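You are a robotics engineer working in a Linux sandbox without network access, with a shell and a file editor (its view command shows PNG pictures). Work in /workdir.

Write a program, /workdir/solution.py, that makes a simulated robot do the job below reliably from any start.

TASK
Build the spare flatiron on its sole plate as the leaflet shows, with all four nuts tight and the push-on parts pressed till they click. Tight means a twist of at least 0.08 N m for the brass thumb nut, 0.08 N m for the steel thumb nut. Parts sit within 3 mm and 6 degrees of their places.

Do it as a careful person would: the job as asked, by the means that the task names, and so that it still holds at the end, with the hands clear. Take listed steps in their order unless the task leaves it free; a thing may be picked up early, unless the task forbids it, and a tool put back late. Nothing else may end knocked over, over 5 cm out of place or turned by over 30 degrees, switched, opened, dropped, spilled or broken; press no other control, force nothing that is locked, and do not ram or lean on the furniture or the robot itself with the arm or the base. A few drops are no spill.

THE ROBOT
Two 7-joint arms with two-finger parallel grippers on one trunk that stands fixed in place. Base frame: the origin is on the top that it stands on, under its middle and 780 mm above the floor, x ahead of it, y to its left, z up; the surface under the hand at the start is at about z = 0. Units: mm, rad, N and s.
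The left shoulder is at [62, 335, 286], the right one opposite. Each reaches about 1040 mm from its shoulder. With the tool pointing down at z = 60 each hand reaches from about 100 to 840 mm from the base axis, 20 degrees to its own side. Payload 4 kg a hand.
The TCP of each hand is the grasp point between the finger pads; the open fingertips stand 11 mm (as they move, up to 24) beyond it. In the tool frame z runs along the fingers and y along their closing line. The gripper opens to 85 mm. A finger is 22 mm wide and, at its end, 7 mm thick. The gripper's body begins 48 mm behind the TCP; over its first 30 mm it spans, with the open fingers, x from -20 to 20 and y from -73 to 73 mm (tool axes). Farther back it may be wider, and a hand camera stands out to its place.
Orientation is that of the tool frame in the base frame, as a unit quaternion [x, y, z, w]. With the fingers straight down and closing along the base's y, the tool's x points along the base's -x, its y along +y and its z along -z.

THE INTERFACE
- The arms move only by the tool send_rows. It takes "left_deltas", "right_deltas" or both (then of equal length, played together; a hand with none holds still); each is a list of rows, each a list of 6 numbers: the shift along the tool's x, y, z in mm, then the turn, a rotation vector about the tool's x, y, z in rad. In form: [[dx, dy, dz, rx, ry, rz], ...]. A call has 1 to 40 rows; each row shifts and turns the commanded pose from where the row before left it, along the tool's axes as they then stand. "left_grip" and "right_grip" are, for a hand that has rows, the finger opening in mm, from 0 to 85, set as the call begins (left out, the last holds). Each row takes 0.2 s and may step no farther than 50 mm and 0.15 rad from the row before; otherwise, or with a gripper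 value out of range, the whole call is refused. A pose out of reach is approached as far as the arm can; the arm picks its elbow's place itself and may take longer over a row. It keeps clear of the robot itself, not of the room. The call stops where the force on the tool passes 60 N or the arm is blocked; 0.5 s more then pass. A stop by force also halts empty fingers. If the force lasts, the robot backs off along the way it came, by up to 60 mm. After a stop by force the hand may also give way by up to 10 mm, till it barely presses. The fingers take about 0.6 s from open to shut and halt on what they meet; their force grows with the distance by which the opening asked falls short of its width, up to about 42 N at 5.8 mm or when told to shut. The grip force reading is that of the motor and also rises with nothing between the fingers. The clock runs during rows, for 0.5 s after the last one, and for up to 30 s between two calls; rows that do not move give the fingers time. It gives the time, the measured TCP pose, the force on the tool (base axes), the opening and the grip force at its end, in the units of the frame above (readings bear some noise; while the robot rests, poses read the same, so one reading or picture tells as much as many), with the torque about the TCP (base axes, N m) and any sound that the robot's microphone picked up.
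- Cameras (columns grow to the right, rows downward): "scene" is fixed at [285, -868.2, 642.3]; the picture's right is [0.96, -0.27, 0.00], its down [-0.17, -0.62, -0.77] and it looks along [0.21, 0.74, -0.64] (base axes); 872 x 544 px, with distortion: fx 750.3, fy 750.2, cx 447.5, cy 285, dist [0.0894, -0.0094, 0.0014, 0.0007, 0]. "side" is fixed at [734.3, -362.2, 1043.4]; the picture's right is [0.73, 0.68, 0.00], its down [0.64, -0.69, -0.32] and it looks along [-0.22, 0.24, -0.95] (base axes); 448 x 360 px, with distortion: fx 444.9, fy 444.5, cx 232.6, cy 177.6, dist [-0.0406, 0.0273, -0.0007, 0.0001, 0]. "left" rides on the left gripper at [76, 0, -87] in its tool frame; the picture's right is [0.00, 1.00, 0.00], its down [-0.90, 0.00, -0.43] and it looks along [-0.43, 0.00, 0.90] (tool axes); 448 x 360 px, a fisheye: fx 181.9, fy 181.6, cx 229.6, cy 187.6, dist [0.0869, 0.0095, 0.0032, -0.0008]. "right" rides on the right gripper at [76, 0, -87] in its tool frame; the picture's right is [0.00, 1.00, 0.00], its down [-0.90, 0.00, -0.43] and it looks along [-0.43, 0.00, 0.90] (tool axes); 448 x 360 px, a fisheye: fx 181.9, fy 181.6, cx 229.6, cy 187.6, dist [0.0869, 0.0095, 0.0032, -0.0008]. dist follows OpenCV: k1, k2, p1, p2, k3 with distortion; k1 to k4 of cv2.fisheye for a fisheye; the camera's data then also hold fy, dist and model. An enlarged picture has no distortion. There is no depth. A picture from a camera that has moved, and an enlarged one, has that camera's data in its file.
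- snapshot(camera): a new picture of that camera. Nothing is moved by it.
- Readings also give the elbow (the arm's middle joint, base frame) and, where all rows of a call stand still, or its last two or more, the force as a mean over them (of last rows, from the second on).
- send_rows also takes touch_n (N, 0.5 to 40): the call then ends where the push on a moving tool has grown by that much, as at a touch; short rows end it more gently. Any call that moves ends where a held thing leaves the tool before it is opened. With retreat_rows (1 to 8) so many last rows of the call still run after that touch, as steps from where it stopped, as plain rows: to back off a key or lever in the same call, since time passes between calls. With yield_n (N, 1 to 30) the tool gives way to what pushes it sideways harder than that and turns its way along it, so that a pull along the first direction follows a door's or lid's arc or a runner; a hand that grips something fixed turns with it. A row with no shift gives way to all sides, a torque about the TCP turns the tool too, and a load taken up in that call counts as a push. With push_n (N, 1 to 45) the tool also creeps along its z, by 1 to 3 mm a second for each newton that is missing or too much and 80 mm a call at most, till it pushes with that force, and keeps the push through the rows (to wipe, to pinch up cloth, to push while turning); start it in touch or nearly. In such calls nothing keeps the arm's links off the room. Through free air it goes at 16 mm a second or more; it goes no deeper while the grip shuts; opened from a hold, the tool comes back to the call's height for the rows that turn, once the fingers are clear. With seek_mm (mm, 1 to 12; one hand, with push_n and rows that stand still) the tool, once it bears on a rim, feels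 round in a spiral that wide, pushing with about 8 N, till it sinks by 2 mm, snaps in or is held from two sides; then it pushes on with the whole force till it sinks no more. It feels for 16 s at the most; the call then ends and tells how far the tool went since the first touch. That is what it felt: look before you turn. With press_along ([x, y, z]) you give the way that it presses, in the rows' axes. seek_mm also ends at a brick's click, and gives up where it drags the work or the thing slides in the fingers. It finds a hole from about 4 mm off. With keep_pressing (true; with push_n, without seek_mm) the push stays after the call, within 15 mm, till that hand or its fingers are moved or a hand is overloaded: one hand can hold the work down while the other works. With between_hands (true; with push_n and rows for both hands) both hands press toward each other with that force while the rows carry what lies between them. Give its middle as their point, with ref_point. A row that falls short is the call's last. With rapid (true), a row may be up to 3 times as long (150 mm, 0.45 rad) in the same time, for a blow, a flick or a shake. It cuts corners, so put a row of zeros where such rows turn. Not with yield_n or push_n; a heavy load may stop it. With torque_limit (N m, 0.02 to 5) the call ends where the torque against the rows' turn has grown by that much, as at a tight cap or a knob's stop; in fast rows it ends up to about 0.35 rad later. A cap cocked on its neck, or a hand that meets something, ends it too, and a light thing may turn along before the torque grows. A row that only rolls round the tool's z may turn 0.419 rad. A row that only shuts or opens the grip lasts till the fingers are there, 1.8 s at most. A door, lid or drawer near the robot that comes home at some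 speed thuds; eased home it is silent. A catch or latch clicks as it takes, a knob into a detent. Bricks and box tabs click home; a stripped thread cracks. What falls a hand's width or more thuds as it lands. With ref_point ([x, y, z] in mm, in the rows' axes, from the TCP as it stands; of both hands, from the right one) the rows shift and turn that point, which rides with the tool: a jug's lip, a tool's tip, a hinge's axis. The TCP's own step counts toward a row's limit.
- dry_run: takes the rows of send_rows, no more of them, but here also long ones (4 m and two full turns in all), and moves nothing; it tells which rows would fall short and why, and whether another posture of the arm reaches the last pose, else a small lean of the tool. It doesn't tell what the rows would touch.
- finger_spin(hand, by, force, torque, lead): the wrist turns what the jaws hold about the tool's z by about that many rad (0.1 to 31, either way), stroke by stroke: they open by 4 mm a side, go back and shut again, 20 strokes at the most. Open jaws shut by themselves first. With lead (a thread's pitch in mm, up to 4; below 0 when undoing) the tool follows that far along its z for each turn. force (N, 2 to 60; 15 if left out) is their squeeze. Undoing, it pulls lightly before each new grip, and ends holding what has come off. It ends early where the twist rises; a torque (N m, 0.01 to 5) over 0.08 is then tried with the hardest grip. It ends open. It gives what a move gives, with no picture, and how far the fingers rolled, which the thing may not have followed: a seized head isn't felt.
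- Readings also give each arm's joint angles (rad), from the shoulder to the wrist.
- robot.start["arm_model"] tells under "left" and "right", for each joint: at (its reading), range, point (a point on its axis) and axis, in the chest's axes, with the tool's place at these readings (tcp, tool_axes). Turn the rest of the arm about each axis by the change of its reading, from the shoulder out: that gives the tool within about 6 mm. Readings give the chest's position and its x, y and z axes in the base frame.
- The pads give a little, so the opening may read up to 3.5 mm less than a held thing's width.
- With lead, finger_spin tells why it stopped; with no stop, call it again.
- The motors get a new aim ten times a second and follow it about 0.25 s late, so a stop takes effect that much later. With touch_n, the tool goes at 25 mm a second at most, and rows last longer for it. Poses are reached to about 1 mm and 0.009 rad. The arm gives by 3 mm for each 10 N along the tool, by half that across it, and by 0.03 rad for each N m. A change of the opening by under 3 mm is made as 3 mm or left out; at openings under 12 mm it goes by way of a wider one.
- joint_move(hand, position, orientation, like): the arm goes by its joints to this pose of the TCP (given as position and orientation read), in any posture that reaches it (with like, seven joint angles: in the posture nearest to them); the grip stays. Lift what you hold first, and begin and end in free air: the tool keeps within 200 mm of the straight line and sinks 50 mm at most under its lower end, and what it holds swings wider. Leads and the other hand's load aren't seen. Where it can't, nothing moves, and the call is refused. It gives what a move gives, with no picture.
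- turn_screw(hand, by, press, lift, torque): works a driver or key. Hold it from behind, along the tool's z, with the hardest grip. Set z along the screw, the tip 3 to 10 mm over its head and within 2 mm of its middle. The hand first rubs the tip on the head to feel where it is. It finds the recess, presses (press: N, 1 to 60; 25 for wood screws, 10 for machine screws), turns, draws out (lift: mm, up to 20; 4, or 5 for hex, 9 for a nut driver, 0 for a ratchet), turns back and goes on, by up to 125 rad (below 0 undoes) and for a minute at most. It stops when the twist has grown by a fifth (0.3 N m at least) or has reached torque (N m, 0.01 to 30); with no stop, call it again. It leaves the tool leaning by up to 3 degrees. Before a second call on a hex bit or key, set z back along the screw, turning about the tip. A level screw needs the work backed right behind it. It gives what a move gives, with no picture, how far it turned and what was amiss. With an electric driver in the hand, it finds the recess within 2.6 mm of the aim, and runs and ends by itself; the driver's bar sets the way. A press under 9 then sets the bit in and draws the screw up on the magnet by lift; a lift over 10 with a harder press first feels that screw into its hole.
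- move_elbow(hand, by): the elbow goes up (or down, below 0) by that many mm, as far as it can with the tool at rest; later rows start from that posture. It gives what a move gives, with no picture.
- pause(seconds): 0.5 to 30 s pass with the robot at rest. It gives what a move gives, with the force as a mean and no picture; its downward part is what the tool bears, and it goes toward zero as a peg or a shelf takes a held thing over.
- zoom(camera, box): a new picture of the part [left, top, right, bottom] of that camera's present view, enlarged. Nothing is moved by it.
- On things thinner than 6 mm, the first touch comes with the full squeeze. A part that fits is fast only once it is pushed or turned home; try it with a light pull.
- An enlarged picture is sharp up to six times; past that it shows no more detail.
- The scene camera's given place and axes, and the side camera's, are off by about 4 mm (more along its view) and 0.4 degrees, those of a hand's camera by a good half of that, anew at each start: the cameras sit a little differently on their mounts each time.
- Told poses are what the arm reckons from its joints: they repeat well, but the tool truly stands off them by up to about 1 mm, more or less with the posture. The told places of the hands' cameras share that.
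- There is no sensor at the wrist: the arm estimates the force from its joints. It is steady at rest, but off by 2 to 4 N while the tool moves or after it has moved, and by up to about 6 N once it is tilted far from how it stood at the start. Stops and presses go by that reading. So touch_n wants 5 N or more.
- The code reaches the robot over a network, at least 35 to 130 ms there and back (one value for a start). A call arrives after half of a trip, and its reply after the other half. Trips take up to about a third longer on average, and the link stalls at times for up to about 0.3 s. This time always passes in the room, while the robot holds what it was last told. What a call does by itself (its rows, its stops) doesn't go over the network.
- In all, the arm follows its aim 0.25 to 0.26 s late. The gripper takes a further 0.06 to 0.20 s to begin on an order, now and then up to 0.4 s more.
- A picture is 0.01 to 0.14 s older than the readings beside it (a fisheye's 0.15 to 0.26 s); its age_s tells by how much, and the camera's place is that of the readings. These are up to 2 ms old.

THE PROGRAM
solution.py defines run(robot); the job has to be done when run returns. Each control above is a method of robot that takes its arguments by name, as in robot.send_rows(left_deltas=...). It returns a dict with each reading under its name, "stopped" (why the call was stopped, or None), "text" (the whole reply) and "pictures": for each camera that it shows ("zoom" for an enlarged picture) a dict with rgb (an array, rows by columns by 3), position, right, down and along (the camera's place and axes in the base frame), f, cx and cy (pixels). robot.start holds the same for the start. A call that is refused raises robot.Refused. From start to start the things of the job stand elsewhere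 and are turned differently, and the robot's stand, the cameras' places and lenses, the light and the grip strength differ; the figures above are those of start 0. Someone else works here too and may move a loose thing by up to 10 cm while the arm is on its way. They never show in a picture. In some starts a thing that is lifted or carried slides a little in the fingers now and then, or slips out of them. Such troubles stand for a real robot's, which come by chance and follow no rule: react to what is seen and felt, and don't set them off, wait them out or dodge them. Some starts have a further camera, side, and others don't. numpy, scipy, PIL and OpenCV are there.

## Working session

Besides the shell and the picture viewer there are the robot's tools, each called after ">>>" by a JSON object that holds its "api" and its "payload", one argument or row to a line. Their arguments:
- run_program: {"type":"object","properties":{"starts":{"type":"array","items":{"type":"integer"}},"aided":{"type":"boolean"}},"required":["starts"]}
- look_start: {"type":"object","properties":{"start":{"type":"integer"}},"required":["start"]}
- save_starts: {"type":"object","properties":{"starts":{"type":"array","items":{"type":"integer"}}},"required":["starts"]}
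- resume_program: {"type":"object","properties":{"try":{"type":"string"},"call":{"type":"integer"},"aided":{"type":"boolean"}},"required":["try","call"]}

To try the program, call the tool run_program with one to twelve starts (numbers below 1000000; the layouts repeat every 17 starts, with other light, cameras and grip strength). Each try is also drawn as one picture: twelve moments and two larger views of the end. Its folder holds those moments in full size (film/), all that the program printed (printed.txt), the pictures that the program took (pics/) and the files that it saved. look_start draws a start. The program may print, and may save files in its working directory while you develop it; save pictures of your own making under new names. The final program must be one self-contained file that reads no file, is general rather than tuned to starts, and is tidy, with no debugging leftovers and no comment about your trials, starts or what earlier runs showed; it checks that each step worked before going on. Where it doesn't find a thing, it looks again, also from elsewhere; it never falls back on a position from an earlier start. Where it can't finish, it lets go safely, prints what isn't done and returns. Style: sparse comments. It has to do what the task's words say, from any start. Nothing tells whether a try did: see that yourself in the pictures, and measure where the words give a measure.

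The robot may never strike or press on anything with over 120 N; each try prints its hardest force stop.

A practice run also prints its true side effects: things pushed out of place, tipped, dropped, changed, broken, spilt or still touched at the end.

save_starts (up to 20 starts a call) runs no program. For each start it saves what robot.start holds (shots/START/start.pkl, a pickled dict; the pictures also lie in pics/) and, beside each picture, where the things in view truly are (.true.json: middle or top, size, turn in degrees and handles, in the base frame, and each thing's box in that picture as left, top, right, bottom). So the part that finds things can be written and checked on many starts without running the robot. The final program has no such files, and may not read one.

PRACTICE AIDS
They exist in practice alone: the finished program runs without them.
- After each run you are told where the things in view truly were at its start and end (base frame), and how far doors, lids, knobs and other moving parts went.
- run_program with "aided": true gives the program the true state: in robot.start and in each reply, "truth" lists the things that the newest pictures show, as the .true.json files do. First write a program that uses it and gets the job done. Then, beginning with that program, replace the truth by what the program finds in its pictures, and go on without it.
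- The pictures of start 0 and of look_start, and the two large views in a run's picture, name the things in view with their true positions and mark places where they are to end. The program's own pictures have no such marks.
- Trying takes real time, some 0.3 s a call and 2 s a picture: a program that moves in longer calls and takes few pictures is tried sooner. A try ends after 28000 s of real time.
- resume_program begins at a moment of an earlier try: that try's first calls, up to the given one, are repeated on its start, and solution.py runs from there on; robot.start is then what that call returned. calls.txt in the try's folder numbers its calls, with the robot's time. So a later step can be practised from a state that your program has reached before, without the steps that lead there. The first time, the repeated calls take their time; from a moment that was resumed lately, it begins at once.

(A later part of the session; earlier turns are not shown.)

>>> {"api": "run_program", "payload": {
  "starts": [18,19,20,22,23,25,26,28,29,30,32,33],
  "aided": true
}}

```text
start 18: the program ran to its end; ended at 2494 s after 1427 calls; force stops 0; side effects: none; picture: runs/023_start18/film.png
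truly, at the start (base frame, mm): beige heating element middle [244.0, -152.0, 18.0], turned 45.0 degrees; black pressure plate middle [304.0, -212.0, 20.0], turned 45.0 degrees; white ceramic spacer middle [420.0, -222.0, 13.0], turned 174.0 degrees; blue thermostat middle [480.0, -124.0, 18.0], turned 35.0 degrees; brown terminal block middle [487.0, -285.0, 19.0], turned -176.0 degrees; shiny iron cover middle [618.0, 200.0, 29.0], turned 45.0 degrees; red iron deck middle [677.0, 125.0, 21.0], turned 45.0 degrees; brass thumb nut middle [545.0, -260.0, 5.0], turned 30.0 degrees; brass thumb nut middle [603.0, -186.0, 5.0], turned 26.0 degrees; yellow spindle middle [345.0, -121.0, 15.0], turned 179.0 degrees; green thermal fuse middle [196.0, -236.0, 16.0], turned -163.0 degrees; steel thumb nut middle [356.0, -308.0, 15.0], turned 129.0 degrees; steel thumb nut middle [399.0, -118.0, 15.0], turned 6.0 degrees; black temperature knob middle [390.0, -347.0, 15.0], turned 145.0 degrees; red iron handle middle [827.0, 90.0, 22.0], turned 88.0 degrees; small pilot bulb middle [651.0, -51.0, 15.0], turned 149.0 degrees
truly, at the end (base frame, mm): beige heating element middle [479.0, -24.0, 18.0], turned 44.0 degrees; black pressure plate middle [479.0, -24.0, 23.0], turned 45.0 degrees; white ceramic spacer middle [479.0, -24.0, 31.0], turned 83.0 degrees; blue thermostat middle [485.0, -19.0, 44.0], turned 45.0 degrees; brown terminal block middle [424.0, -79.0, 26.0], turned -136.0 degrees; shiny iron cover middle [482.0, -21.0, 36.0], turned 45.0 degrees; red iron deck middle [474.0, -30.0, 60.0], turned 44.0 degrees; brass thumb nut middle [471.0, -58.0, 32.0], turned -50.0 degrees; brass thumb nut middle [444.0, -31.0, 32.0], turned 143.0 degrees; yellow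 spindle middle [480.0, -24.0, 61.0], turned -50.0 degrees; green thermal fuse middle [424.0, -79.0, 36.0], turned -64.0 degrees; steel thumb nut middle [439.0, -63.0, 71.0], turned -158.0 degrees; steel thumb nut middle [519.0, 15.0, 71.0], turned 22.0 degrees; black temperature knob middle [480.0, -24.0, 75.0], turned -110.0 degrees; red iron handle middle [480.0, -25.0, 103.0], turned 44.0 degrees; small pilot bulb middle [518.0, 13.0, 142.0], turned -116.0 degrees
18 built

start 19: the program ran to its end; ended at 2652 s after 1556 calls; force stops 0; side effects: none; picture: runs/023_start19/film.png
truly, at the start (base frame, mm): beige heating element middle [209.0, -116.0, 18.0], turned 45.0 degrees; black pressure plate middle [269.0, -176.0, 20.0], turned 45.0 degrees; white ceramic spacer middle [407.0, -202.0, 13.0], turned -34.0 degrees; blue thermostat middle [444.0, -114.0, 18.0], turned -177.0 degrees; brown terminal block middle [170.0, -220.0, 19.0], turned -169.0 degrees; shiny iron cover middle [582.0, 236.0, 29.0], turned 45.0 degrees; red iron deck middle [641.0, 160.0, 21.0], turned 45.0 degrees; brass thumb nut middle [344.0, -332.0, 14.0], turned 139.0 degrees; brass thumb nut middle [513.0, -213.0, 7.0], turned 57.0 degrees; yellow spindle middle [333.0, -179.0, 15.0], turned -131.0 degrees; green thermal fuse middle [478.0, -48.0, 16.0], turned 106.0 degrees; steel thumb nut middle [285.0, -268.0, 15.0], turned 113.0 degrees; steel thumb nut middle [454.0, -271.0, 8.0], turned 51.0 degrees; black temperature knob middle [479.0, -161.0, 15.0], turned -60.0 degrees; red iron handle middle [740.0, 100.0, 22.0], turned -151.0 degrees; small pilot bulb middle [582.0, 65.0, 15.0], turned -145.0 degrees
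truly, at the end (base frame, mm): beige heating element middle [442.0, 11.0, 18.0], turned 44.0 degrees; black pressure plate middle [443.0, 9.0, 23.0], turned 44.0 degrees; white ceramic spacer middle [443.0, 10.0, 31.0], turned -142.0 degrees; blue thermostat middle [449.0, 16.0, 44.0], turned 43.0 degrees; brown terminal block middle [387.0, -44.0, 26.0], turned 44.0 degrees; shiny iron cover middle [446.0, 13.0, 36.0], turned 44.0 degrees; red iron deck middle [436.0, 4.0, 60.0], turned 45.0 degrees; brass thumb nut middle [434.0, -24.0, 32.0], turned -89.0 degrees; brass thumb nut middle [408.0, 3.0, 32.0], turned 82.0 degrees; yellow spindle middle [443.0, 11.0, 61.0], turned 35.0 degrees; steel thumb nut middle [483.0, 50.0, 71.0], turned -39.0 degrees; steel thumb nut middle [402.0, -29.0, 71.0], turned -11.0 degrees; black temperature knob middle [443.0, 11.0, 75.0], turned 56.0 degrees; red iron handle middle [442.0, 10.0, 103.0], turned 45.0 degrees; small pilot bulb middle [480.0, 48.0, 142.0], turned -52.0 degrees; orange lamp lens middle [480.0, 48.0, 142.0], turned -95.0 degrees
18 built

start 20: the program ran to its end; ended at 2676 s after 1601 calls; force stops 0; side effects: none; picture: runs/023_start20/film.png
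truly, at the start (base frame, mm): beige heating element middle [244.0, -152.0, 18.0], turned 45.0 degrees; black pressure plate middle [304.0, -212.0, 20.0], turned 45.0 degrees; white ceramic spacer middle [356.0, -445.0, 4.0], turned -162.0 degrees; blue thermostat middle [374.0, -264.0, 18.0], turned 59.0 degrees; brown terminal block middle [457.0, -262.0, 19.0], turned -37.0 degrees; shiny iron cover middle [618.0, 200.0, 29.0], turned 45.0 degrees; red iron deck middle [677.0, 125.0, 21.0], turned 45.0 degrees; brass thumb nut middle [326.0, -373.0, 14.0], turned -119.0 degrees; brass thumb nut middle [462.0, -138.0, 14.0], turned 73.0 degrees; yellow spindle middle [389.0, -373.0, 15.0], turned -146.0 degrees; green thermal fuse middle [342.0, -313.0, 16.0], turned 63.0 degrees; steel thumb nut middle [300.0, -298.0, 15.0], turned 33.0 degrees; steel thumb nut middle [200.0, -260.0, 15.0], turned -142.0 degrees; black temperature knob middle [535.0, -124.0, 15.0], turned -178.0 degrees; red iron handle middle [752.0, 51.0, 22.0], turned 90.0 degrees; small pilot bulb middle [672.0, -58.0, 15.0], turned -178.0 degrees
truly, at the end (base frame, mm): beige heating element middle [478.0, -25.0, 18.0], turned 44.0 degrees; black pressure plate middle [478.0, -25.0, 23.0], turned 44.0 degrees; white ceramic spacer middle [477.0, -25.0, 31.0], turned -28.0 degrees; blue thermostat middle [484.0, -20.0, 44.0], turned 44.0 degrees; brown terminal block middle [422.0, -80.0, 26.0], turned -136.0 degrees; shiny iron cover middle [481.0, -23.0, 36.0], turned 44.0 degrees; red iron deck middle [472.0, -32.0, 60.0], turned 44.0 degrees; brass thumb nut middle [443.0, -33.0, 32.0], turned 107.0 degrees; brass thumb nut middle [469.0, -60.0, 32.0], turned 147.0 degrees;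 yellow spindle middle [478.0, -26.0, 61.0], turned -87.0 degrees; green thermal fuse middle [422.0, -80.0, 36.0], turned 137.0 degrees; steel thumb nut middle [438.0, -65.0, 71.0], turned -95.0 degrees; steel thumb nut middle [518.0, 14.0, 71.0], turned 20.0 degrees; black temperature knob middle [478.0, -26.0, 75.0], turned 1.0 degrees; red iron handle middle [478.0, -26.0, 103.0], turned 44.0 degrees; small pilot bulb middle [517.0, 11.0, 142.0], turned -113.0 degrees
18 built

start 22: the program ran to its end; ended at 2480 s after 1464 calls; force stops 0; side effects: none; picture: runs/023_start22/film.png
truly, at the start (base frame, mm): beige heating element middle [244.0, -152.0, 18.0], turned 45.0 degrees; black pressure plate middle [304.0, -212.0, 20.0], turned 45.0 degrees; white ceramic spacer middle [339.0, -380.0, 13.0], turned -122.0 degrees; blue thermostat middle [491.0, -277.0, 18.0], turned -16.0 degrees; brown terminal block middle [207.0, -303.0, 14.0], turned 93.0 degrees; shiny iron cover middle [618.0, 200.0, 29.0], turned 45.0 degrees; red iron deck middle [677.0, 125.0, 21.0], turned 45.0 degrees; brass thumb nut middle [265.0, -309.0, 14.0], turned -26.0 degrees; brass thumb nut middle [391.0, -217.0, 14.0], turned 32.0 degrees; yellow spindle middle [600.0, -194.0, 9.0], turned -2.0 degrees; green thermal fuse middle [375.0, -327.0, 16.0], turned -78.0 degrees; steel thumb nut middle [353.0, -84.0, 15.0], turned 75.0 degrees; steel thumb nut middle [434.0, -286.0, 15.0], turned 38.0 degrees; black temperature knob middle [515.0, -117.0, 15.0], turned -65.0 degrees; red iron handle middle [730.0, -15.0, 22.0], turned 63.0 degrees; small pilot bulb middle [597.0, 33.0, 15.0], turned 155.0 degrees
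truly, at the end (base frame, mm): beige heating element middle [479.0, -26.0, 18.0], turned 44.0 degrees; black pressure plate middle [478.0, -26.0, 23.0], turned 44.0 degrees; white ceramic spacer middle [479.0, -25.0, 31.0], turned 162.0 degrees; blue thermostat middle [484.0, -20.0, 44.0], turned 46.0 degrees; brown terminal block middle [423.0, -80.0, 26.0], turned -136.0 degrees; shiny iron cover middle [480.0, -24.0, 36.0], turned 44.0 degrees; red iron deck middle [473.0, -32.0, 60.0], turned 45.0 degrees; brass thumb nut middle [443.0, -33.0, 32.0], turned 173.0 degrees; brass thumb nut middle [470.0, -60.0, 32.0], turned 167.0 degrees; yellow spindle middle [479.0, -25.0, 61.0], turned -82.0 degrees; green thermal fuse middle [423.0, -80.0, 36.0], turned 176.0 degrees; steel thumb nut middle [518.0, 14.0, 71.0], turned 89.0 degrees; steel thumb nut middle [438.0, -64.0, 71.0], turned -172.0 degrees; black temperature knob middle [479.0, -25.0, 75.0], turned 5.0 degrees; red iron handle middle [478.0, -26.0, 103.0], turned 45.0 degrees; orange lamp lens middle [517.0, 12.0, 142.0], turned 100.0 degrees
18 built

start 23: the program ran to its end; ended at 2536 s after 1527 calls; force stops 0; side effects: none; picture: runs/023_start23/film.png
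truly, at the start (base frame, mm): beige heating element middle [244.0, -152.0, 18.0], turned 45.0 degrees; black pressure plate middle [304.0, -212.0, 20.0], turned 45.0 degrees; white ceramic spacer middle [508.0, -210.0, 13.0], turned 30.0 degrees; blue thermostat middle [194.0, -279.0, 15.0], turned 46.0 degrees; brown terminal block middle [489.0, -141.0, 19.0], turned 1.0 degrees; shiny iron cover middle [618.0, 200.0, 29.0], turned 45.0 degrees; red iron deck middle [677.0, 125.0, 21.0], turned 45.0 degrees; brass thumb nut middle [368.0, -86.0, 14.0], turned -148.0 degrees; brass thumb nut middle [310.0, -362.0, 14.0], turned 86.0 degrees; yellow spindle middle [249.0, -342.0, 6.0], turned -18.0 degrees; green thermal fuse middle [501.0, -299.0, 6.0], turned 47.0 degrees; steel thumb nut middle [518.0, -103.0, 15.0], turned -94.0 degrees; steel thumb nut middle [422.0, -152.0, 15.0], turned 151.0 degrees; black temperature knob middle [551.0, -173.0, 15.0], turned -129.0 degrees; red iron handle middle [701.0, -40.0, 22.0], turned 65.0 degrees; small pilot bulb middle [545.0, -53.0, 15.0], turned -24.0 degrees
truly, at the end (base frame, mm): beige heating element middle [479.0, -24.0, 18.0], turned 45.0 degrees; black pressure plate middle [478.0, -24.0, 23.0], turned 44.0 degrees; white ceramic spacer middle [478.0, -24.0, 31.0], turned -134.0 degrees; blue thermostat middle [485.0, -19.0, 44.0], turned 45.0 degrees; brown terminal block middle [423.0, -79.0, 26.0], turned -136.0 degrees; shiny iron cover middle [480.0, -23.0, 36.0], turned 45.0 degrees; red iron deck middle [473.0, -29.0, 60.0], turned 45.0 degrees; brass thumb nut middle [470.0, -59.0, 32.0], turned 153.0 degrees; brass thumb nut middle [444.0, -32.0, 32.0], turned 137.0 degrees; yellow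 spindle middle [479.0, -24.0, 61.0], turned 134.0 degrees; green thermal fuse middle [423.0, -79.0, 36.0], turned -163.0 degrees; steel thumb nut middle [438.0, -64.0, 71.0], turned -129.0 degrees; steel thumb nut middle [518.0, 15.0, 71.0], turned -167.0 degrees; black temperature knob middle [479.0, -24.0, 75.0], turned -173.0 degrees; red iron handle middle [479.0, -24.0, 103.0], turned 45.0 degrees; small pilot bulb middle [517.0, 14.0, 142.0], turned -51.0 degrees
18 built

start 25: the program ran to its end; ended at 2523 s after 1464 calls; force stops 0; side effects: none; picture: runs/023_start25/film.png
truly, at the start (base frame, mm): beige heating element middle [209.0, -116.0, 18.0], turned 45.0 degrees; black pressure plate middle [269.0, -176.0, 20.0], turned 45.0 degrees; white ceramic spacer middle [153.0, -206.0, 13.0], turned -116.0 degrees; blue thermostat middle [298.0, -366.0, 18.0], turned 171.0 degrees; brown terminal block middle [504.0, -200.0, 19.0], turned -38.0 degrees; shiny iron cover middle [582.0, 236.0, 29.0], turned 45.0 degrees; red iron deck middle [641.0, 161.0, 21.0], turned 45.0 degrees; brass thumb nut middle [197.0, -293.0, 5.0], turned 7.0 degrees; brass thumb nut middle [378.0, -169.0, 14.0], turned -38.0 degrees; yellow spindle middle [251.0, -307.0, 15.0], turned -161.0 degrees; green thermal fuse middle [187.0, -232.0, 16.0], turned 103.0 degrees; steel thumb nut middle [445.0, -238.0, 15.0], turned 62.0 degrees; steel thumb nut middle [371.0, -335.0, 15.0], turned 80.0 degrees; black temperature knob middle [574.0, -126.0, 15.0], turned -135.0 degrees; red iron handle middle [753.0, 112.0, 22.0], turned -95.0 degrees; small pilot bulb middle [685.0, -15.0, 15.0], turned -172.0 degrees
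truly, at the end (base frame, mm): beige heating element middle [444.0, 12.0, 18.0], turned 44.0 degrees; black pressure plate middle [443.0, 12.0, 23.0], turned 45.0 degrees; white ceramic spacer middle [444.0, 12.0, 31.0], turned 153.0 degrees; blue thermostat middle [448.0, 17.0, 44.0], turned 45.0 degrees; brown terminal block middle [387.0, -43.0, 26.0], turned 45.0 degrees; shiny iron cover middle [446.0, 14.0, 36.0], turned 45.0 degrees; red iron deck middle [438.0, 5.0, 60.0], turned 45.0 degrees; brass thumb nut middle [435.0, -23.0, 32.0], turned 99.0 degrees; brass thumb nut middle [408.0, 4.0, 32.0], turned 23.0 degrees; yellow spindle middle [443.0, 12.0, 61.0], turned -42.0 degrees; green thermal fuse middle [387.0, -43.0, 36.0], turned -61.0 degrees; steel thumb nut middle [483.0, 51.0, 71.0], turned 111.0 degrees; steel thumb nut middle [403.0, -28.0, 71.0], turned 20.0 degrees; black temperature knob middle [443.0, 12.0, 75.0], turned -46.0 degrees; red iron handle middle [444.0, 11.0, 103.0], turned 44.0 degrees; small pilot bulb middle [482.0, 49.0, 142.0], turned -53.0 degrees
18 built

start 26: the program ran to its end; ended at 2352 s after 1402 calls; force stops 0; side effects: none; picture: runs/023_start26/film.png
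truly, at the start (base frame, mm): beige heating element middle [244.0, -152.0, 18.0], turned 45.0 degrees; black pressure plate middle [304.0, -212.0, 20.0], turned 45.0 degrees; white ceramic spacer middle [323.0, -268.0, 13.0], turned 23.0 degrees; blue thermostat middle [379.0, -366.0, 18.0], turned 6.0 degrees; brown terminal block middle [427.0, -335.0, 19.0], turned -91.0 degrees; shiny iron cover middle [618.0, 200.0, 29.0], turned 45.0 degrees; red iron deck middle [677.0, 125.0, 21.0], turned 45.0 degrees; brass thumb nut middle [366.0, -124.0, 14.0], turned 180.0 degrees; brass thumb nut middle [588.0, -179.0, 14.0], turned -153.0 degrees; yellow spindle middle [231.0, -316.0, 6.0], turned 117.0 degrees; green thermal fuse middle [346.0, -298.0, 16.0], turned -35.0 degrees; steel thumb nut middle [391.0, -156.0, 15.0], turned 173.0 degrees; steel thumb nut middle [348.0, -402.0, 15.0], turned 100.0 degrees; black temperature knob middle [536.0, -144.0, 15.0], turned 59.0 degrees; red iron handle middle [794.0, 81.0, 22.0], turned 58.0 degrees; small pilot bulb middle [662.0, -2.0, 15.0], turned -124.0 degrees
truly, at the end (base frame, mm): beige heating element middle [478.0, -25.0, 18.0], turned 44.0 degrees; black pressure plate middle [479.0, -26.0, 23.0], turned 44.0 degrees; white ceramic spacer middle [478.0, -25.0, 31.0], turned -132.0 degrees; blue thermostat middle [484.0, -19.0, 44.0], turned 44.0 degrees; brown terminal block middle [422.0, -79.0, 26.0], turned -136.0 degrees; shiny iron cover middle [480.0, -24.0, 36.0], turned 44.0 degrees; red iron deck middle [473.0, -30.0, 60.0], turned 44.0 degrees; brass thumb nut middle [443.0, -33.0, 32.0], turned 82.0 degrees; brass thumb nut middle [470.0, -60.0, 32.0], turned -124.0 degrees; yellow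 spindle middle [478.0, -25.0, 61.0], turned 83.0 degrees; green thermal fuse middle [422.0, -79.0, 36.0], turned 160.0 degrees; steel thumb nut middle [438.0, -64.0, 71.0], turned 143.0 degrees; steel thumb nut middle [518.0, 14.0, 71.0], turned 96.0 degrees; black temperature knob middle [478.0, -25.0, 76.0], turned -29.0 degrees; red iron handle middle [478.0, -25.0, 103.0], turned 44.0 degrees; small pilot bulb middle [517.0, 13.0, 142.0], turned -98.0 degrees
18 built

start 28: the program ran to its end; ended at 2477 s after 1470 calls; force stops 0; side effects: none; picture: runs/023_start28/film.png
truly, at the start (base frame, mm): beige heating element middle [244.0, -152.0, 18.0], turned 45.0 degrees; black pressure plate middle [304.0, -212.0, 20.0], turned 45.0 degrees; white ceramic spacer middle [361.0, -109.0, 13.0], turned -14.0 degrees; blue thermostat middle [303.0, -356.0, 18.0], turned -101.0 degrees; brown terminal block middle [196.0, -262.0, 19.0], turned -121.0 degrees; shiny iron cover middle [618.0, 200.0, 29.0], turned 45.0 degrees; red iron deck middle [677.0, 125.0, 21.0], turned 45.0 degrees; brass thumb nut middle [374.0, -141.0, 14.0], turned 51.0 degrees; brass thumb nut middle [502.0, -116.0, 14.0], turned -85.0 degrees; yellow spindle middle [412.0, -266.0, 15.0], turned 2.0 degrees; green thermal fuse middle [472.0, -130.0, 16.0], turned -54.0 degrees; steel thumb nut middle [325.0, -314.0, 15.0], turned 72.0 degrees; steel thumb nut middle [515.0, -161.0, 15.0], turned -35.0 degrees; black temperature knob middle [330.0, -414.0, 12.0], turned 86.0 degrees; red iron handle middle [767.0, 20.0, 22.0], turned 47.0 degrees; small pilot bulb middle [702.0, -66.0, 15.0], turned 161.0 degrees
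truly, at the end (base frame, mm): beige heating element middle [478.0, -25.0, 18.0], turned 44.0 degrees; black pressure plate middle [478.0, -24.0, 23.0], turned 44.0 degrees; white ceramic spacer middle [478.0, -25.0, 31.0], turned -164.0 degrees; blue thermostat middle [484.0, -19.0, 44.0], turned 45.0 degrees; brown terminal block middle [422.0, -80.0, 26.0], turned -136.0 degrees; shiny iron cover middle [480.0, -21.0, 36.0], turned 44.0 degrees; red iron deck middle [473.0, -31.0, 60.0], turned 45.0 degrees; brass thumb nut middle [443.0, -32.0, 32.0], turned 159.0 degrees; brass thumb nut middle [470.0, -59.0, 32.0], turned -112.0 degrees; yellow spindle middle [478.0, -25.0, 61.0], turned -49.0 degrees; green thermal fuse middle [422.0, -80.0, 36.0], turned -175.0 degrees; steel thumb nut middle [518.0, 14.0, 71.0], turned 74.0 degrees; steel thumb nut middle [438.0, -64.0, 71.0], turned 45.0 degrees; black temperature knob middle [478.0, -25.0, 75.0], turned -14.0 degrees; red iron handle middle [479.0, -25.0, 103.0], turned 44.0 degrees; small pilot bulb middle [517.0, 13.0, 142.0], turned -118.0 degrees
18 built

start 29: the program ran to its end; ended at 2222 s after 1367 calls; force stops 0; side effects: none; picture: runs/023_start29/film.png
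truly, at the start (base frame, mm): beige heating element middle [209.0, -116.0, 18.0], turned 45.0 degrees; black pressure plate middle [269.0, -176.0, 20.0], turned 45.0 degrees; white ceramic spacer middle [482.0, -222.0, 13.0], turned 17.0 degrees; blue thermostat middle [434.0, -208.0, 18.0], turned -136.0 degrees; brown terminal block middle [179.0, -243.0, 19.0], turned -171.0 degrees; shiny iron cover middle [582.0, 236.0, 29.0], turned 45.0 degrees; red iron deck middle [641.0, 160.0, 21.0], turned 45.0 degrees; brass thumb nut middle [390.0, -149.0, 14.0], turned -19.0 degrees; brass thumb nut middle [547.0, -149.0, 14.0], turned 131.0 degrees; yellow spindle middle [438.0, -158.0, 15.0], turned -28.0 degrees; green thermal fuse middle [336.0, -192.0, 16.0], turned -138.0 degrees; steel thumb nut middle [336.0, -80.0, 15.0], turned -23.0 degrees; steel thumb nut middle [332.0, -239.0, 15.0], turned -171.0 degrees; black temperature knob middle [459.0, -104.0, 15.0], turned -98.0 degrees; red iron handle middle [749.0, 122.0, 22.0], turned 18.0 degrees; small pilot bulb middle [562.0, -16.0, 15.0], turned 77.0 degrees
truly, at the end (base frame, mm): beige heating element middle [444.0, 12.0, 18.0], turned 44.0 degrees; black pressure plate middle [443.0, 11.0, 23.0], turned 44.0 degrees; white ceramic spacer middle [443.0, 11.0, 31.0], turned 55.0 degrees; blue thermostat middle [449.0, 16.0, 44.0], turned 45.0 degrees; brown terminal block middle [387.0, -44.0, 26.0], turned 44.0 degrees; shiny iron cover middle [445.0, 14.0, 36.0], turned 44.0 degrees; red iron deck middle [438.0, 5.0, 60.0], turned 44.0 degrees; brass thumb nut middle [435.0, -24.0, 32.0], turned -67.0 degrees; brass thumb nut middle [408.0, 4.0, 32.0], turned 51.0 degrees; yellow spindle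 middle [443.0, 11.0, 61.0], turned -47.0 degrees; green thermal fuse middle [387.0, -44.0, 36.0], turned 42.0 degrees; steel thumb nut middle [483.0, 50.0, 71.0], turned 160.0 degrees; steel thumb nut middle [403.0, -28.0, 71.0], turned -101.0 degrees; black temperature knob middle [443.0, 11.0, 75.0], turned 42.0 degrees; red iron handle middle [443.0, 10.0, 103.0], turned 45.0 degrees; small pilot bulb middle [482.0, 48.0, 142.0], turned -40.0 degrees
18 built

start 30: the program ran to its end; ended at 2556 s after 1573 calls; force stops 0; side effects: none; picture: runs/023_start30/film.png
truly, at the start (base frame, mm): beige heating element middle [244.0, -152.0, 18.0], turned 45.0 degrees; black pressure plate middle [304.0, -212.0, 20.0], turned 45.0 degrees; white ceramic spacer middle [529.0, -113.0, 13.0], turned -93.0 degrees; blue thermostat middle [476.0, -157.0, 18.0], turned -55.0 degrees; brown terminal block middle [417.0, -345.0, 19.0], turned -178.0 degrees; shiny iron cover middle [618.0, 200.0, 29.0], turned 45.0 degrees; red iron deck middle [677.0, 125.0, 21.0], turned 45.0 degrees; brass thumb nut middle [324.0, -416.0, 5.0], turned -133.0 degrees; brass thumb nut middle [554.0, -214.0, 14.0], turned 7.0 degrees; yellow spindle middle [355.0, -97.0, 15.0], turned 177.0 degrees; green thermal fuse middle [324.0, -328.0, 16.0], turned 156.0 degrees; steel thumb nut middle [434.0, -177.0, 15.0], turned -60.0 degrees; steel thumb nut middle [385.0, -417.0, 8.0], turned -133.0 degrees; black temperature knob middle [397.0, -132.0, 15.0], turned -59.0 degrees; red iron handle middle [718.0, 47.0, 22.0], turned 54.0 degrees; small pilot bulb middle [815.0, 39.0, 15.0], turned 62.0 degrees
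truly, at the end (base frame, mm): beige heating element middle [478.0, -25.0, 18.0], turned 44.0 degrees; black pressure plate middle [478.0, -25.0, 23.0], turned 44.0 degrees; white ceramic spacer middle [479.0, -25.0, 31.0], turned 101.0 degrees; blue thermostat middle [485.0, -19.0, 44.0], turned 45.0 degrees; brown terminal block middle [423.0, -80.0, 26.0], turned 44.0 degrees; shiny iron cover middle [481.0, -22.0, 36.0], turned 44.0 degrees; red iron deck middle [473.0, -31.0, 60.0], turned 45.0 degrees; brass thumb nut middle [470.0, -59.0, 32.0], turned -31.0 degrees; brass thumb nut middle [443.0, -32.0, 32.0], turned 159.0 degrees; yellow spindle middle [479.0, -25.0, 62.0], turned 33.0 degrees; green thermal fuse middle [423.0, -80.0, 36.0], turned -130.0 degrees; steel thumb nut middle [518.0, 14.0, 71.0], turned 66.0 degrees; steel thumb nut middle [438.0, -64.0, 71.0], turned 93.0 degrees; black temperature knob middle [479.0, -25.0, 76.0], turned 122.0 degrees; red iron handle middle [478.0, -25.0, 103.0], turned 45.0 degrees; small pilot bulb middle [517.0, 13.0, 142.0], turned -53.0 degrees
18 built

start 32: the program ran to its end; ended at 2809 s after 1688 calls; force stops 0; side effects: none; picture: runs/023_start32/film.png
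truly, at the start (base frame, mm): beige heating element middle [244.0, -152.0, 18.0], turned 45.0 degrees; black pressure plate middle [304.0, -212.0, 20.0], turned 45.0 degrees; white ceramic spacer middle [392.0, -308.0, 13.0], turned 112.0 degrees; blue thermostat middle [285.0, -370.0, 14.0], turned 124.0 degrees; brown terminal block middle [353.0, -279.0, 19.0], turned 114.0 degrees; shiny iron cover middle [618.0, 200.0, 29.0], turned 45.0 degrees; red iron deck middle [677.0, 125.0, 21.0], turned 45.0 degrees; brass thumb nut middle [527.0, -236.0, 14.0], turned -91.0 degrees; brass thumb nut middle [378.0, -137.0, 14.0], turned -92.0 degrees; yellow spindle middle [214.0, -279.0, 15.0], turned 172.0 degrees; green thermal fuse middle [474.0, -330.0, 7.0], turned 77.0 degrees; steel thumb nut middle [600.0, -198.0, 8.0], turned -144.0 degrees; steel thumb nut middle [392.0, -378.0, 15.0], turned 32.0 degrees; black temperature knob middle [547.0, -112.0, 15.0], turned 63.0 degrees; red iron handle middle [742.0, 71.0, 47.0], turned 45.0 degrees; small pilot bulb middle [590.0, -33.0, 15.0], turned 26.0 degrees
truly, at the end (base frame, mm): beige heating element middle [479.0, -25.0, 18.0], turned 45.0 degrees; black pressure plate middle [478.0, -25.0, 23.0], turned 44.0 degrees; white ceramic spacer middle [478.0, -24.0, 31.0], turned -142.0 degrees; blue thermostat middle [484.0, -19.0, 44.0], turned 44.0 degrees; brown terminal block middle [423.0, -80.0, 26.0], turned 44.0 degrees; shiny iron cover middle [481.0, -23.0, 36.0], turned 45.0 degrees; red iron deck middle [472.0, -31.0, 60.0], turned 45.0 degrees; brass thumb nut middle [443.0, -32.0, 32.0], turned 75.0 degrees; brass thumb nut middle [470.0, -59.0, 32.0], turned -111.0 degrees; yellow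 spindle middle [479.0, -24.0, 61.0], turned -65.0 degrees; green thermal fuse middle [423.0, -80.0, 36.0], turned 91.0 degrees; steel thumb nut middle [438.0, -64.0, 71.0], turned -40.0 degrees; steel thumb nut middle [518.0, 15.0, 71.0], turned -118.0 degrees; black temperature knob middle [479.0, -24.0, 75.0], turned -122.0 degrees; red iron handle middle [478.0, -25.0, 103.0], turned 45.0 degrees; small pilot bulb middle [516.0, 13.0, 142.0], turned -69.0 degrees
18 built

start 33: the program ran to its end; ended at 2393 s after 1450 calls; force stops 0; side effects: none; picture: runs/023_start33/film.png
truly, at the start (base frame, mm): beige heating element middle [244.0, -152.0, 18.0], turned 45.0 degrees; black pressure plate middle [304.0, -212.0, 20.0], turned 45.0 degrees; white ceramic spacer middle [513.0, -122.0, 13.0], turned -89.0 degrees; blue thermostat middle [488.0, -226.0, 18.0], turned 138.0 degrees; brown terminal block middle [292.0, -387.0, 10.0], turned 23.0 degrees; shiny iron cover middle [618.0, 200.0, 29.0], turned 45.0 degrees; red iron deck middle [677.0, 125.0, 21.0], turned 45.0 degrees; brass thumb nut middle [588.0, -216.0, 5.0], turned -18.0 degrees; brass thumb nut middle [234.0, -333.0, 5.0], turned 68.0 degrees; yellow spindle middle [436.0, -311.0, 15.0], turned -95.0 degrees; green thermal fuse middle [276.0, -342.0, 16.0], turned -9.0 degrees; steel thumb nut middle [391.0, -113.0, 15.0], turned -56.0 degrees; steel thumb nut middle [402.0, -366.0, 15.0], turned 4.0 degrees; black temperature knob middle [374.0, -275.0, 15.0], turned -50.0 degrees; red iron handle middle [771.0, 109.0, 22.0], turned -124.0 degrees; small pilot bulb middle [640.0, 11.0, 15.0], turned -160.0 degrees
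truly, at the end (base frame, mm): beige heating element middle [478.0, -25.0, 18.0], turned 44.0 degrees; black pressure plate middle [477.0, -26.0, 23.0], turned 44.0 degrees; blue thermostat middle [484.0, -20.0, 44.0], turned 45.0 degrees; brown terminal block middle [422.0, -80.0, 26.0], turned -136.0 degrees; shiny iron cover middle [480.0, -24.0, 36.0], turned 44.0 degrees; red iron deck middle [472.0, -31.0, 60.0], turned 44.0 degrees; brass thumb nut middle [469.0, -60.0, 32.0], turned -155.0 degrees; brass thumb nut middle [443.0, -32.0, 32.0], turned 73.0 degrees; yellow spindle middle [478.0, -25.0, 61.0], turned -48.0 degrees; green thermal fuse middle [422.0, -80.0, 36.0], turned -82.0 degrees; steel thumb nut middle [518.0, 14.0, 71.0], turned 37.0 degrees; steel thumb nut middle [438.0, -64.0, 71.0], turned 165.0 degrees; black temperature knob middle [478.0, -25.0, 75.0], turned 59.0 degrees; red iron handle middle [478.0, -25.0, 103.0], turned 45.0 degrees; small pilot bulb middle [516.0, 13.0, 142.0], turned -100.0 degrees; orange lamp lens middle [516.0, 13.0, 142.0], turned -110.0 degrees
18 built
```

```bash
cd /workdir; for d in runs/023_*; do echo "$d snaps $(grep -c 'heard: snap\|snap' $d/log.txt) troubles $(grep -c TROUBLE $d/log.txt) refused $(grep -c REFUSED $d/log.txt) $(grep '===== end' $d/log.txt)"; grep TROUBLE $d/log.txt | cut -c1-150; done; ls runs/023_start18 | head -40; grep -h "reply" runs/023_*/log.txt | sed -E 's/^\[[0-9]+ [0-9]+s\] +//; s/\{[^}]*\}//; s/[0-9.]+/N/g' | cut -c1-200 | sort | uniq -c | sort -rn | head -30
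```

```text
runs/023_start18 snaps 7 troubles 2 refused 0 [1413 2470s] ===== end real 6185 cpu 342
[695 1262s] TROUBLE cover the fingers did not close on the part
[808 1400s] TROUBLE front steel nut stopped in row 22 (left hand): the arm was blocked; the commanded pose is now the measured one
runs/023_start19 snaps 7 troubles 2 refused 0 [1542 2631s] ===== end real 6693 cpu 335
[567 1028s] TROUBLE thermostat it is not on its pins
[662 1231s] TROUBLE spindle its pins are not where they were
runs/023_start20 snaps 7 troubles 1 refused 1 [1586 2655s] ===== end real 6533 cpu 392
[747 1372s] TROUBLE block the part slid in the fingers
runs/023_start22 snaps 7 troubles 0 refused 0 [1450 2460s] ===== end real 6283 cpu 319
runs/023_start23 snaps 6 troubles 1 refused 0 [1510 2516s] ===== end real 6316 cpu 317
[861 1437s] TROUBLE deck the part slid in the fingers
runs/023_start25 snaps 7 troubles 2 refused 0 [1450 2502s] ===== end real 6163 cpu 336
[203 292s] TROUBLE left brass nut the part is not where it was
[1299 2284s] TROUBLE sleeve the fingers did not close on the part
runs/023_start26 snaps 6 troubles 0 refused 0 [1388 2330s] ===== end real 5908 cpu 296
runs/023_start28 snaps 7 troubles 1 refused 0 [1456 2455s] ===== end real 6078 cpu 315
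[1172 2064s] TROUBLE handle the part slid in the fingers
runs/023_start29 snaps 7 troubles 0 refused 0 [1356 2206s] ===== end real 5725 cpu 300
runs/023_start30 snaps 6 troubles 1 refused 0 [1559 2536s] ===== end real 6685 cpu 342
[507 885s] TROUBLE spindle the part is not where it was
runs/023_start32 snaps 7 troubles 1 refused 0 [1674 2789s] ===== end real 6614 cpu 420
[1501 2564s] TROUBLE sleeve the part slid in the fingers
runs/023_start33 snaps 7 troubles 2 refused 0 [1436 2372s] ===== end real 6170 cpu 349
[527 888s] TROUBLE thermostat it is not on its pins
[738 1242s] TROUBLE fuse the part is not where it was
calls.txt
film
film.png
log.txt
pics
printed.txt
solution.py
state_0018_element.pkl
state_0135_plate.pkl
state_0172_left_brass_nut.pkl
state_0297_right_brass_nut.pkl
state_0423_spacer.pkl
state_0469_thermostat.pkl
state_0538_spindle.pkl
state_0587_block.pkl
state_0626_fuse.pkl
state_0680_cover.pkl
state_0757_deck.pkl
state_0799_front_steel_nut.pkl
state_0950_rear_steel_nut.pkl
state_1082_knob.pkl
state_1132_handle.pkl
state_1244_bulb.pkl
state_1291_sleeve.pkl
state_1344_cap.pkl
state_1413_end.pkl
trace.txt
views.pkl
     75 reply send_rows  |  | heard: snap
      6 reply move_elbow  |  | right hand out of reach, approached as far as the arm can: row N
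      5 reply send_rows  |  | heard: snap ; stops so far: N
      1 reply send_rows  | stopped in row N (left hand): the arm was blocked; the commanded pose is now the measured | the left upper arm leant on something, up to N N ; stops so far: N
      1 reply send_rows  |  | heard: snap, snap
```

View /workdir/runs/023_start30/film.png

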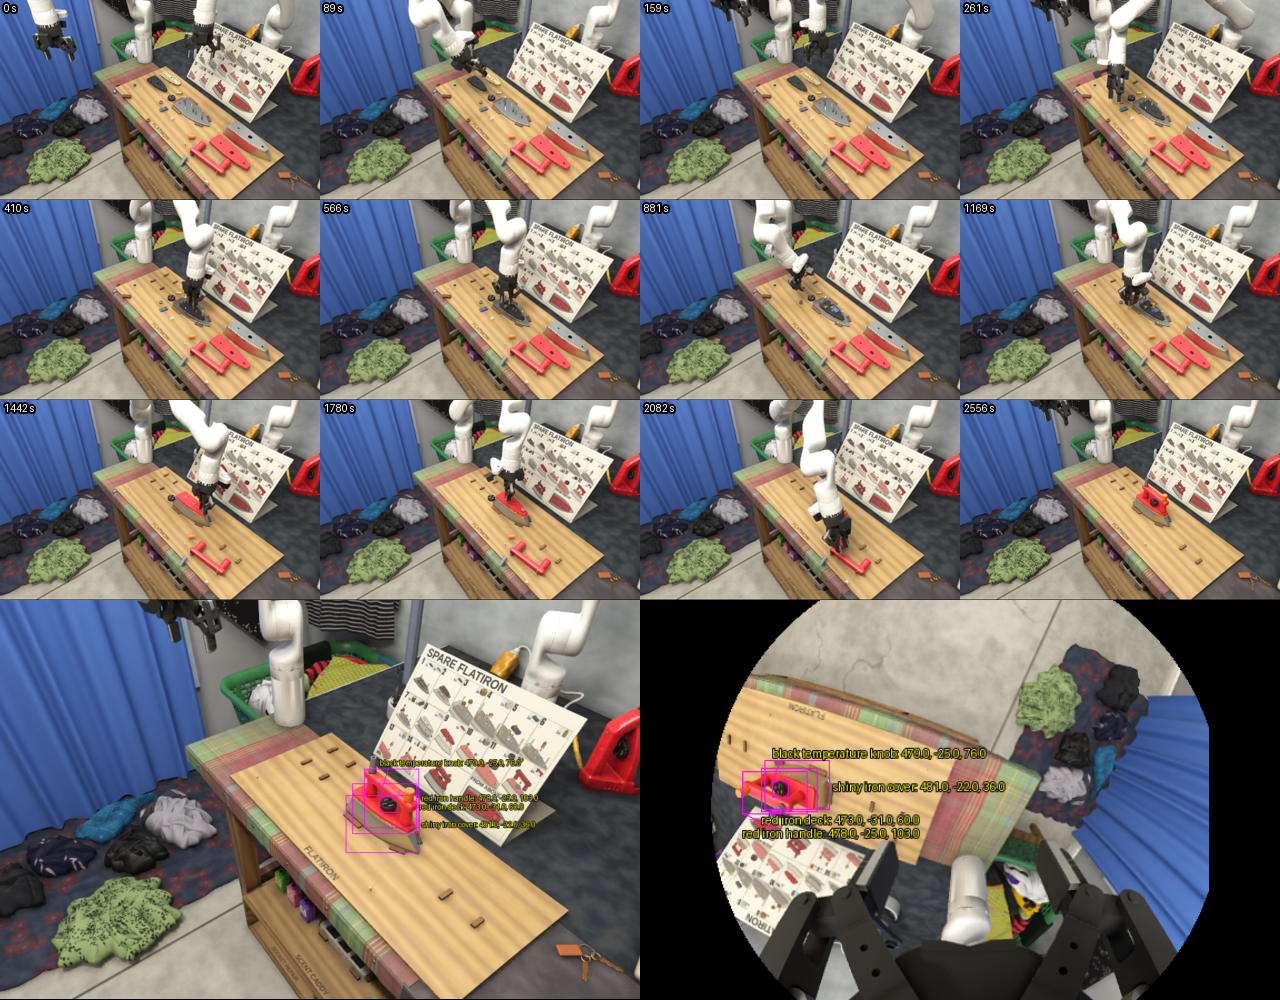

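```bash
cd /workdir && for d in runs/023_*; do echo -n "$d: "; awk '/=====/{s=$4} /heard: snap/{printf "%s%s ", s, ($0 ~ /snap, snap/ ? "x2":"")}' $d/log.txt; echo; done; sec(){ awk -v a="$2" '/=====/{p=($0 ~ "===== " a)} p' runs/023_start$1/log.txt | grep -v "views #" | cut -c1-210; }; echo; sec 30 spindle; echo; sec 26 knob
```

```text
runs/023_start18: spindle fuse knob handle bulb sleeve cap 
runs/023_start19: spindle fuse knob handle bulb sleeve cap 
runs/023_start20: spindle fuse knob handle bulb sleeve cap 
runs/023_start22: spindle fuse knob handle bulb sleeve cap 
runs/023_start23: fuse knobx2 handle bulb sleeve cap 
runs/023_start25: spindle fuse knob handle bulb sleeve cap 
runs/023_start26: fuse knob handle bulb sleeve cap 
runs/023_start28: spindle fuse knob handle bulb sleeve cap 
runs/023_start29: spindle fuse knob handle bulb sleeve cap 
runs/023_start30: fuse knob handle bulb sleeve cap 
runs/023_start32: spindle fuse knob handle bulb sleeve cap 
runs/023_start33: spindle fuse knob handle bulb sleeve cap 

[492 861s] ===== spindle real 2685 cpu 200
[501 873s] close 2  spindle:78/t90 | leads cpu 207
[507 885s] measure spindle [-0.47 -0.01 -0.35] [ 0.   -0.   -0.12] [np.float64(0.45)] 90.0
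[507 885s] TROUBLE spindle the part is not where it was
[518 899s] realign pressure plate [0.85, 0.74] 1.34 0.0
[527 911s] review 2  spindle:67/t90 | leads cpu 214
[539 943s] close 2  spindle:78/t90 | leads cpu 227
[548 977s] measure spindle [-0.23  0.09  1.17] [-0.    0.   -0.57] [np.float64(0.81)] 90.0
[548 977s] plan False right w 30 tool [-0. -0. -1.] tips -0.0 merit 4.57 lean 90.0 goal [-0. -1.  0. -0. -0. -1.]
[553 983s] grip 29.5 47.7 [0.5 0.3 0.7] [-0.32  0.07  0.26]
[557 994s]   held [-0.13  0.12 -0.05] [-0.01 -0.01  0.02] 0.76 29.5
[557 994s]   held [-0.09  0.11 -0.11] [-0.01 -0.19  0.02] 0.76 29.5
[559 996s] put down [ 0.67 -0.58  1.17] [ 0.2 -0.4  1.8]
[574 1015s] close 2  spindle:77/t90 | leads cpu 232
[583 1034s] measure spindle [ 0.23 -0.02 -0.4 ] [-0.    0.   -0.27] [np.float64(0.78)] 90.0
[583 1034s] plan True right w 12 tool [ 0.21 -0.   -0.98] tips 4.34 merit 5.05 lean 0.0 goal [-0.1   0.18  0.98 -0.48  0.85 -0.21]
[588 1039s] grip 12.0 47.8 [ 0.4 -0.7  0.2] [ 0.58  0.48 -0.34]
[588 1039s] sight [array([-11.,  36., -50.]), array([-11., -36., -50.])] [1. 1.] 21.52 16
[594 1046s] pins [ 1.13 -0.47  0.14] [-0.  0. -0.] 0.33 2
[598 1050s]   held [-0.22 -0.02 -0.06] [-0.01  0.53 -0.07] 0.74 12.0
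[598 1050s]   held [-0.03 -0.02 -0.31] [-0.01  0.99 -0.06] 0.74 12.0
[600 1053s] touch [-0.27  0.88  0.63] [-0.7  1.7  2.7]
[601 1054s]   press 8 [-0.4 -0.2  4.1] [-0.31 -0.21 -2.64] [ 0.1 -0.3 -0.3] 12.0
[602 1056s]   press 16 [0.4 0.1 9.7] [-0.81 -0.54 -6.57] [-0.2 -0.7 -0.6] 12.0
[603 1058s]   press 24 [ 0.5 -1.2 22.8] [ -1.68  -1.14 -14.43] [-0.1 -0.2 -1.2] 12.0
[612 1068s] inspect [-0.25  0.25  2.02] [-0.19  0.11  0.16] 0.81
[616 1074s] top [ 0.63  0.25 -0.83]
[617 1075s]   press 12 [0.3 0.4 5.6] [-0.45 -0.33 -3.96] [-0.3 -0.4 -0.4] 0.0
[618 1077s]   press 22 [ 0.3  0.2 13.4] [-1.02 -0.72 -9.37] [ 0.   0.5 -0.8] 0.0
[619 1079s]   press 32 [-0.1  0.3 24.6] [ -1.89  -1.36 -17.37] [ 1.1  1.8 -1.7] 0.0
[620 1081s]   press 40 [-1.8 -0.7 37.6] [ -2.81  -1.98 -25.37] [ 1.6  2.3 -1.7] 0.0
[621 1083s]   press 47 [-2.2 -1.  44.9] [ -3.61  -2.49 -30.54] [ 2.   2.8 -1.8] 0.0
[622 1085s]   press 53 [-2.7 -0.7 51.3] [ -4.38  -2.98 -35.  ] [ 2.3  3.3 -1.7] 0.0
[630 1092s] inspect [-1.01  0.58  2.03] [0.25 0.45 0.09] 0.89
[634 1097s] top [-0.01 -0.08 -0.94]
[635 1098s]   press 12 [-0.4  0.2  6.2] [-0.45 -0.33 -3.96] [ 0.9  0.2 -0.4] 0.0
[636 1100s]   press 22 [-0.4  0.  14.2] [-1.08 -0.73 -9.17] [ 1.1  1.2 -0.8] 0.0
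[637 1102s]   press 32 [-1.1  0.8 25. ] [ -2.04  -1.39 -17.17] [ 1.8  1.9 -1.4] 0.0
[638 1104s]   press 40 [-2.8 -0.3 36.3] [ -3.07  -1.96 -25.17] [ 1.9  3.1 -1.5] 0.0
[639 1106s]   press 47 [-2.7 -0.6 45.1] [ -4.07  -2.48 -31.06] [ 2.4  3.6 -1.6] 0.0
[640 1108s]   press 53 [-2.   0.  52.9] [ -4.89  -2.91 -35.4 ] [ 4.   5.  -1.4] 0.0
[648 1115s] inspect [-0.63  0.61  1.88] [0.46 0.4  0.24] 0.79

[1047 1873s] ===== knob real 4887 cpu 254
[1053 1878s] close 2  knob:76/t4 | leads cpu 258
[1053 1878s]   end knob 0.88 0.02
[1053 1878s]   end knob 0.96 0.08
[1059 1886s] measure knob [0.17 0.06 0.97] [-4.21  0.08 -0.  ] [np.float64(0.85)] 0.0
[1059 1886s] plan True right w 36 tool [ 0. -0. -1.] tips 1.0 merit 5.97 lean 0.0 goal [ 1.    0.04 -0.   -0.    0.   -1.  ]
[1064 1891s] grip 35.1 45.6 [ 1.7 -0.4  0.2] [-0.2   0.6   0.25]
[1064 1891s] sight [array([ 0., 51., -0.]), array([ -0., -51.,  -0.])] [1. 1.] 39.39 18
[1070 1898s] pins [-0.71 -0.67  0.73] [-0. -0. -0.] 0.85 2
[1073 1900s]   held [0.45 0.01 0.23] [-0.01 -0.12  0.01] 0.8 35.1
[1073 1900s]   held [0.22 0.02 0.52] [-0.01 -0.41  0.01] 0.8 35.1
[1075 1903s] touch [0.43 0.45 1.89] [ 0.6 -0.5  0.6]
[1076 1905s]   press 8 [-0.2 -0.3  4.7] [-0.3  -0.22 -2.64] [-0.3  0.1 -0.2] 35.1
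[1077 1906s]   press 16 [-0.1  0.2  9.8] [-0.74 -0.56 -6.37] [-0.1 -0.1 -0.4] 35.1
[1078 1909s]   press 24 [-1.6 -1.8 22. ] [ -1.64  -1.18 -14.18] [ 0.2  0.3 -0.8] 35.1
[1087 1916s] inspect [-0.2   0.21  2.01] [ 0.11  0.03 -0.24] 0.83
[1091 1922s] top [ 0.33  0.29 -0.47]
[1092 1923s]   press 12 [ 0.1 -0.1  5.5] [-0.45 -0.33 -3.96] [-0.1 -0.1 -0.4] 0.0
[1093 1925s]   press 22 [-1.1 -0.8 14.2] [-1.05 -0.79 -9.41] [ 0.4  0.6 -0.9] 0.0
[1094 1927s]    reply send_rows {'right_deltas': '8 rows'} |  | heard: snap
[1094 1927s]   press 32 [-0.9 -1.6 23.9] [ -2.09  -1.55 -17.4 ] [ 0.6  0.2 -2.1] 0.0
[1102 1933s] inspect [ 0.04 -0.01  0.27] [ 0.04  0.09 -0.24] 0.8
```

```bash
cd /workdir && awk '$1>=797 && $1<=816' runs/023_start18/trace.txt | cut -c1-330; grep -n "leant" runs/023_start18/log.txt | cut -c1-400; cat runs/023_start18/printed.txt
```

```text
797 1377.6 real 3654 cpu 274 send_rows {'left_deltas': '5 rows', 'left_grip': 50.0} -> None [478.8, -23.6, 104.6] [-1.5, 0.3, 0.4] 50.1 [0.667, 0.759, -0.056, 1.412, 0.045, 0.972, 1.625] [291.0, 154.7, 590.8] {}
798 1377.6 real 3655 cpu 274 zoom {'camera': 'left', 'box': [187, 206, 269, 288]} -> None None None None None None {}
799 1377.6 real 3656 cpu 274 zoom {'camera': 'left', 'box': [172, 84, 285, 196]} -> None None None None None None {}
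800 1377.6 real 3658 cpu 275 dry_run {'left_deltas': '1 rows'} -> None None None None None None {'every row is in reach': ''}
801 1380.8 real 3660 cpu 275 send_rows {'left_deltas': '7 rows', 'left_grip': 85.0} -> None [442.3, -100.6, 102.5] [-0.3, 0.1, -0.2] 85.1 [0.695, 1.016, -0.073, 0.932, -0.169, 1.454, 1.398] [338.0, 105.9, 507.8] {}
802 1380.8 real 3661 cpu 275 zoom {'camera': 'left', 'box': [181, 113, 276, 207]} -> None None None None None None {}
803 1380.8 real 3661 cpu 275 dry_run {'left_deltas': '2 rows'} -> None None None None None None {'every row is in reach': ''}
804 1382.2 real 3662 cpu 275 send_rows {'left_deltas': '2 rows', 'left_grip': 85.0} -> None [442.6, -101.3, 161.6] [0.0, -0.4, -1.4] 84.8 [0.695, 0.969, -0.08, 0.836, -0.164, 1.599, 1.361] [330.0, 111.9, 525.2] {}
805 1387.7 real 3669 cpu 275 joint_move {'hand': 'left', 'position': [385.05354610866476, -58.191801669140446, 169.73883515086516], 'orientation': [-0.4812125988141187, 0.833484670388313, -0.27154693695611287, 9.990192957969283e-17], 'like': [0.20334729402532176, 0.7154864393007995, -0.8437812178903251, 2.172992269709985, 1.9277
806 1387.7 real 3669 cpu 275 dry_run {'left_deltas': '14 rows'} -> None None None None None None {'every row is in reach': ''}
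807 1394.3 real 3676 cpu 275 send_rows {'left_deltas': '25 rows', 'left_grip': 85.0} -> None [384.5, -57.9, 128.8] [-1.4, 0.9, 2.7] 85.1 [0.56, 0.485, -0.307, 2.135, 1.038, 0.016, -3.079] [228.2, 230.9, 659.1] {}
808 1400.0 real 3685 cpu 275 send_rows {'left_deltas': '25 rows', 'left_grip': 85.0} -> stopped in row 22 (left hand): the arm was blocked; the commanded pose is now the measured one [385.8, -55.1, 96.5] [-2.4, 0.2, 2.2] 85.1 [-0.009, 1.51, -1.747, 2.149, -1.232, -1.424, -3.051] [479.2, 346.9, 317.9] {'the left upper arm leant o
809 1401.6 real 3687 cpu 275 send_rows {'left_deltas': '5 rows', 'left_grip': 85.0} -> None [385.6, -55.5, 96.3] [-2.5, 0.4, 2.2] 84.8 [-0.007, 1.508, -1.745, 2.149, -1.23, -1.424, -3.051] [479.2, 346.1, 318.0] {'stops so far': 1}
810 1404.7 real 3691 cpu 275 send_rows {'left_deltas': '6 rows', 'touch_n': 20} -> None [386.5, -56.3, 156.9] [-2.3, 0.1, 2.2] 85.1 [-0.009, 1.396, -1.859, 2.089, -1.388, -1.454, -3.009] [473.1, 347.0, 365.1] {'stops so far': 1}
811 1408.0 real 3694 cpu 275 move_elbow {'hand': 'left', 'by': 271.1243176586987} -> None [386.0, -56.3, 156.7] [-1.7, 0.6, 3.2] 85.1 [0.091, 0.611, -0.976, 2.096, -1.761, -0.377, -2.971] [296.9, 315.8, 633.0] {'stops so far': 1}
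812 1408.0 real 3694 cpu 275 dry_run {'left_deltas': '1 rows'} -> None None None None None None {'every row is in reach': ''}
813 1408.9 real 3695 cpu 275 send_rows {'left_deltas': '1 rows', 'left_grip': 85.0} -> None [385.9, -56.5, 170.3] [-1.6, 0.6, 1.1] 85.1 [0.052, 0.602, -1.033, 2.077, -1.854, -0.412, -2.882] [294.0, 326.0, 636.0] {'stops so far': 1}
814 1417.1 real 3704 cpu 275 joint_move {'hand': 'left', 'position': [344.74040990965347, -12.089215309352447, 250.48842979322976], 'orientation': [0.833484670388313, -0.481212598814119, 0.2351665457238452, -0.13577346847805638], 'like': [1.225676572778133, 0.25190229308239737, -5.934466531192114e-17, 1.9241144939021289, 0.68627
815 1417.1 real 3704 cpu 275 dry_run {'left_deltas': '1 rows'} -> None None None None None None {'every row is in reach': ''}
816 1418.7 real 3706 cpu 275 send_rows {'left_deltas': '4 rows', 'left_grip': 85.0} -> None [344.7, -12.4, 250.1] [-2.3, 1.2, 1.4] 85.1 [1.206, 0.255, -0.017, 1.92, 0.688, 0.892, -0.604] [102.8, 233.0, 692.9] {'stops so far': 1}
235:[808 1400s]    reply send_rows {'left_deltas': '25 rows', 'left_grip': 85.0} | stopped in row 22 (left hand): the arm was blocked; the commanded pose is now the measured | the left upper arm leant on something, up to 28 N ; stops so far: 1
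18 built
```

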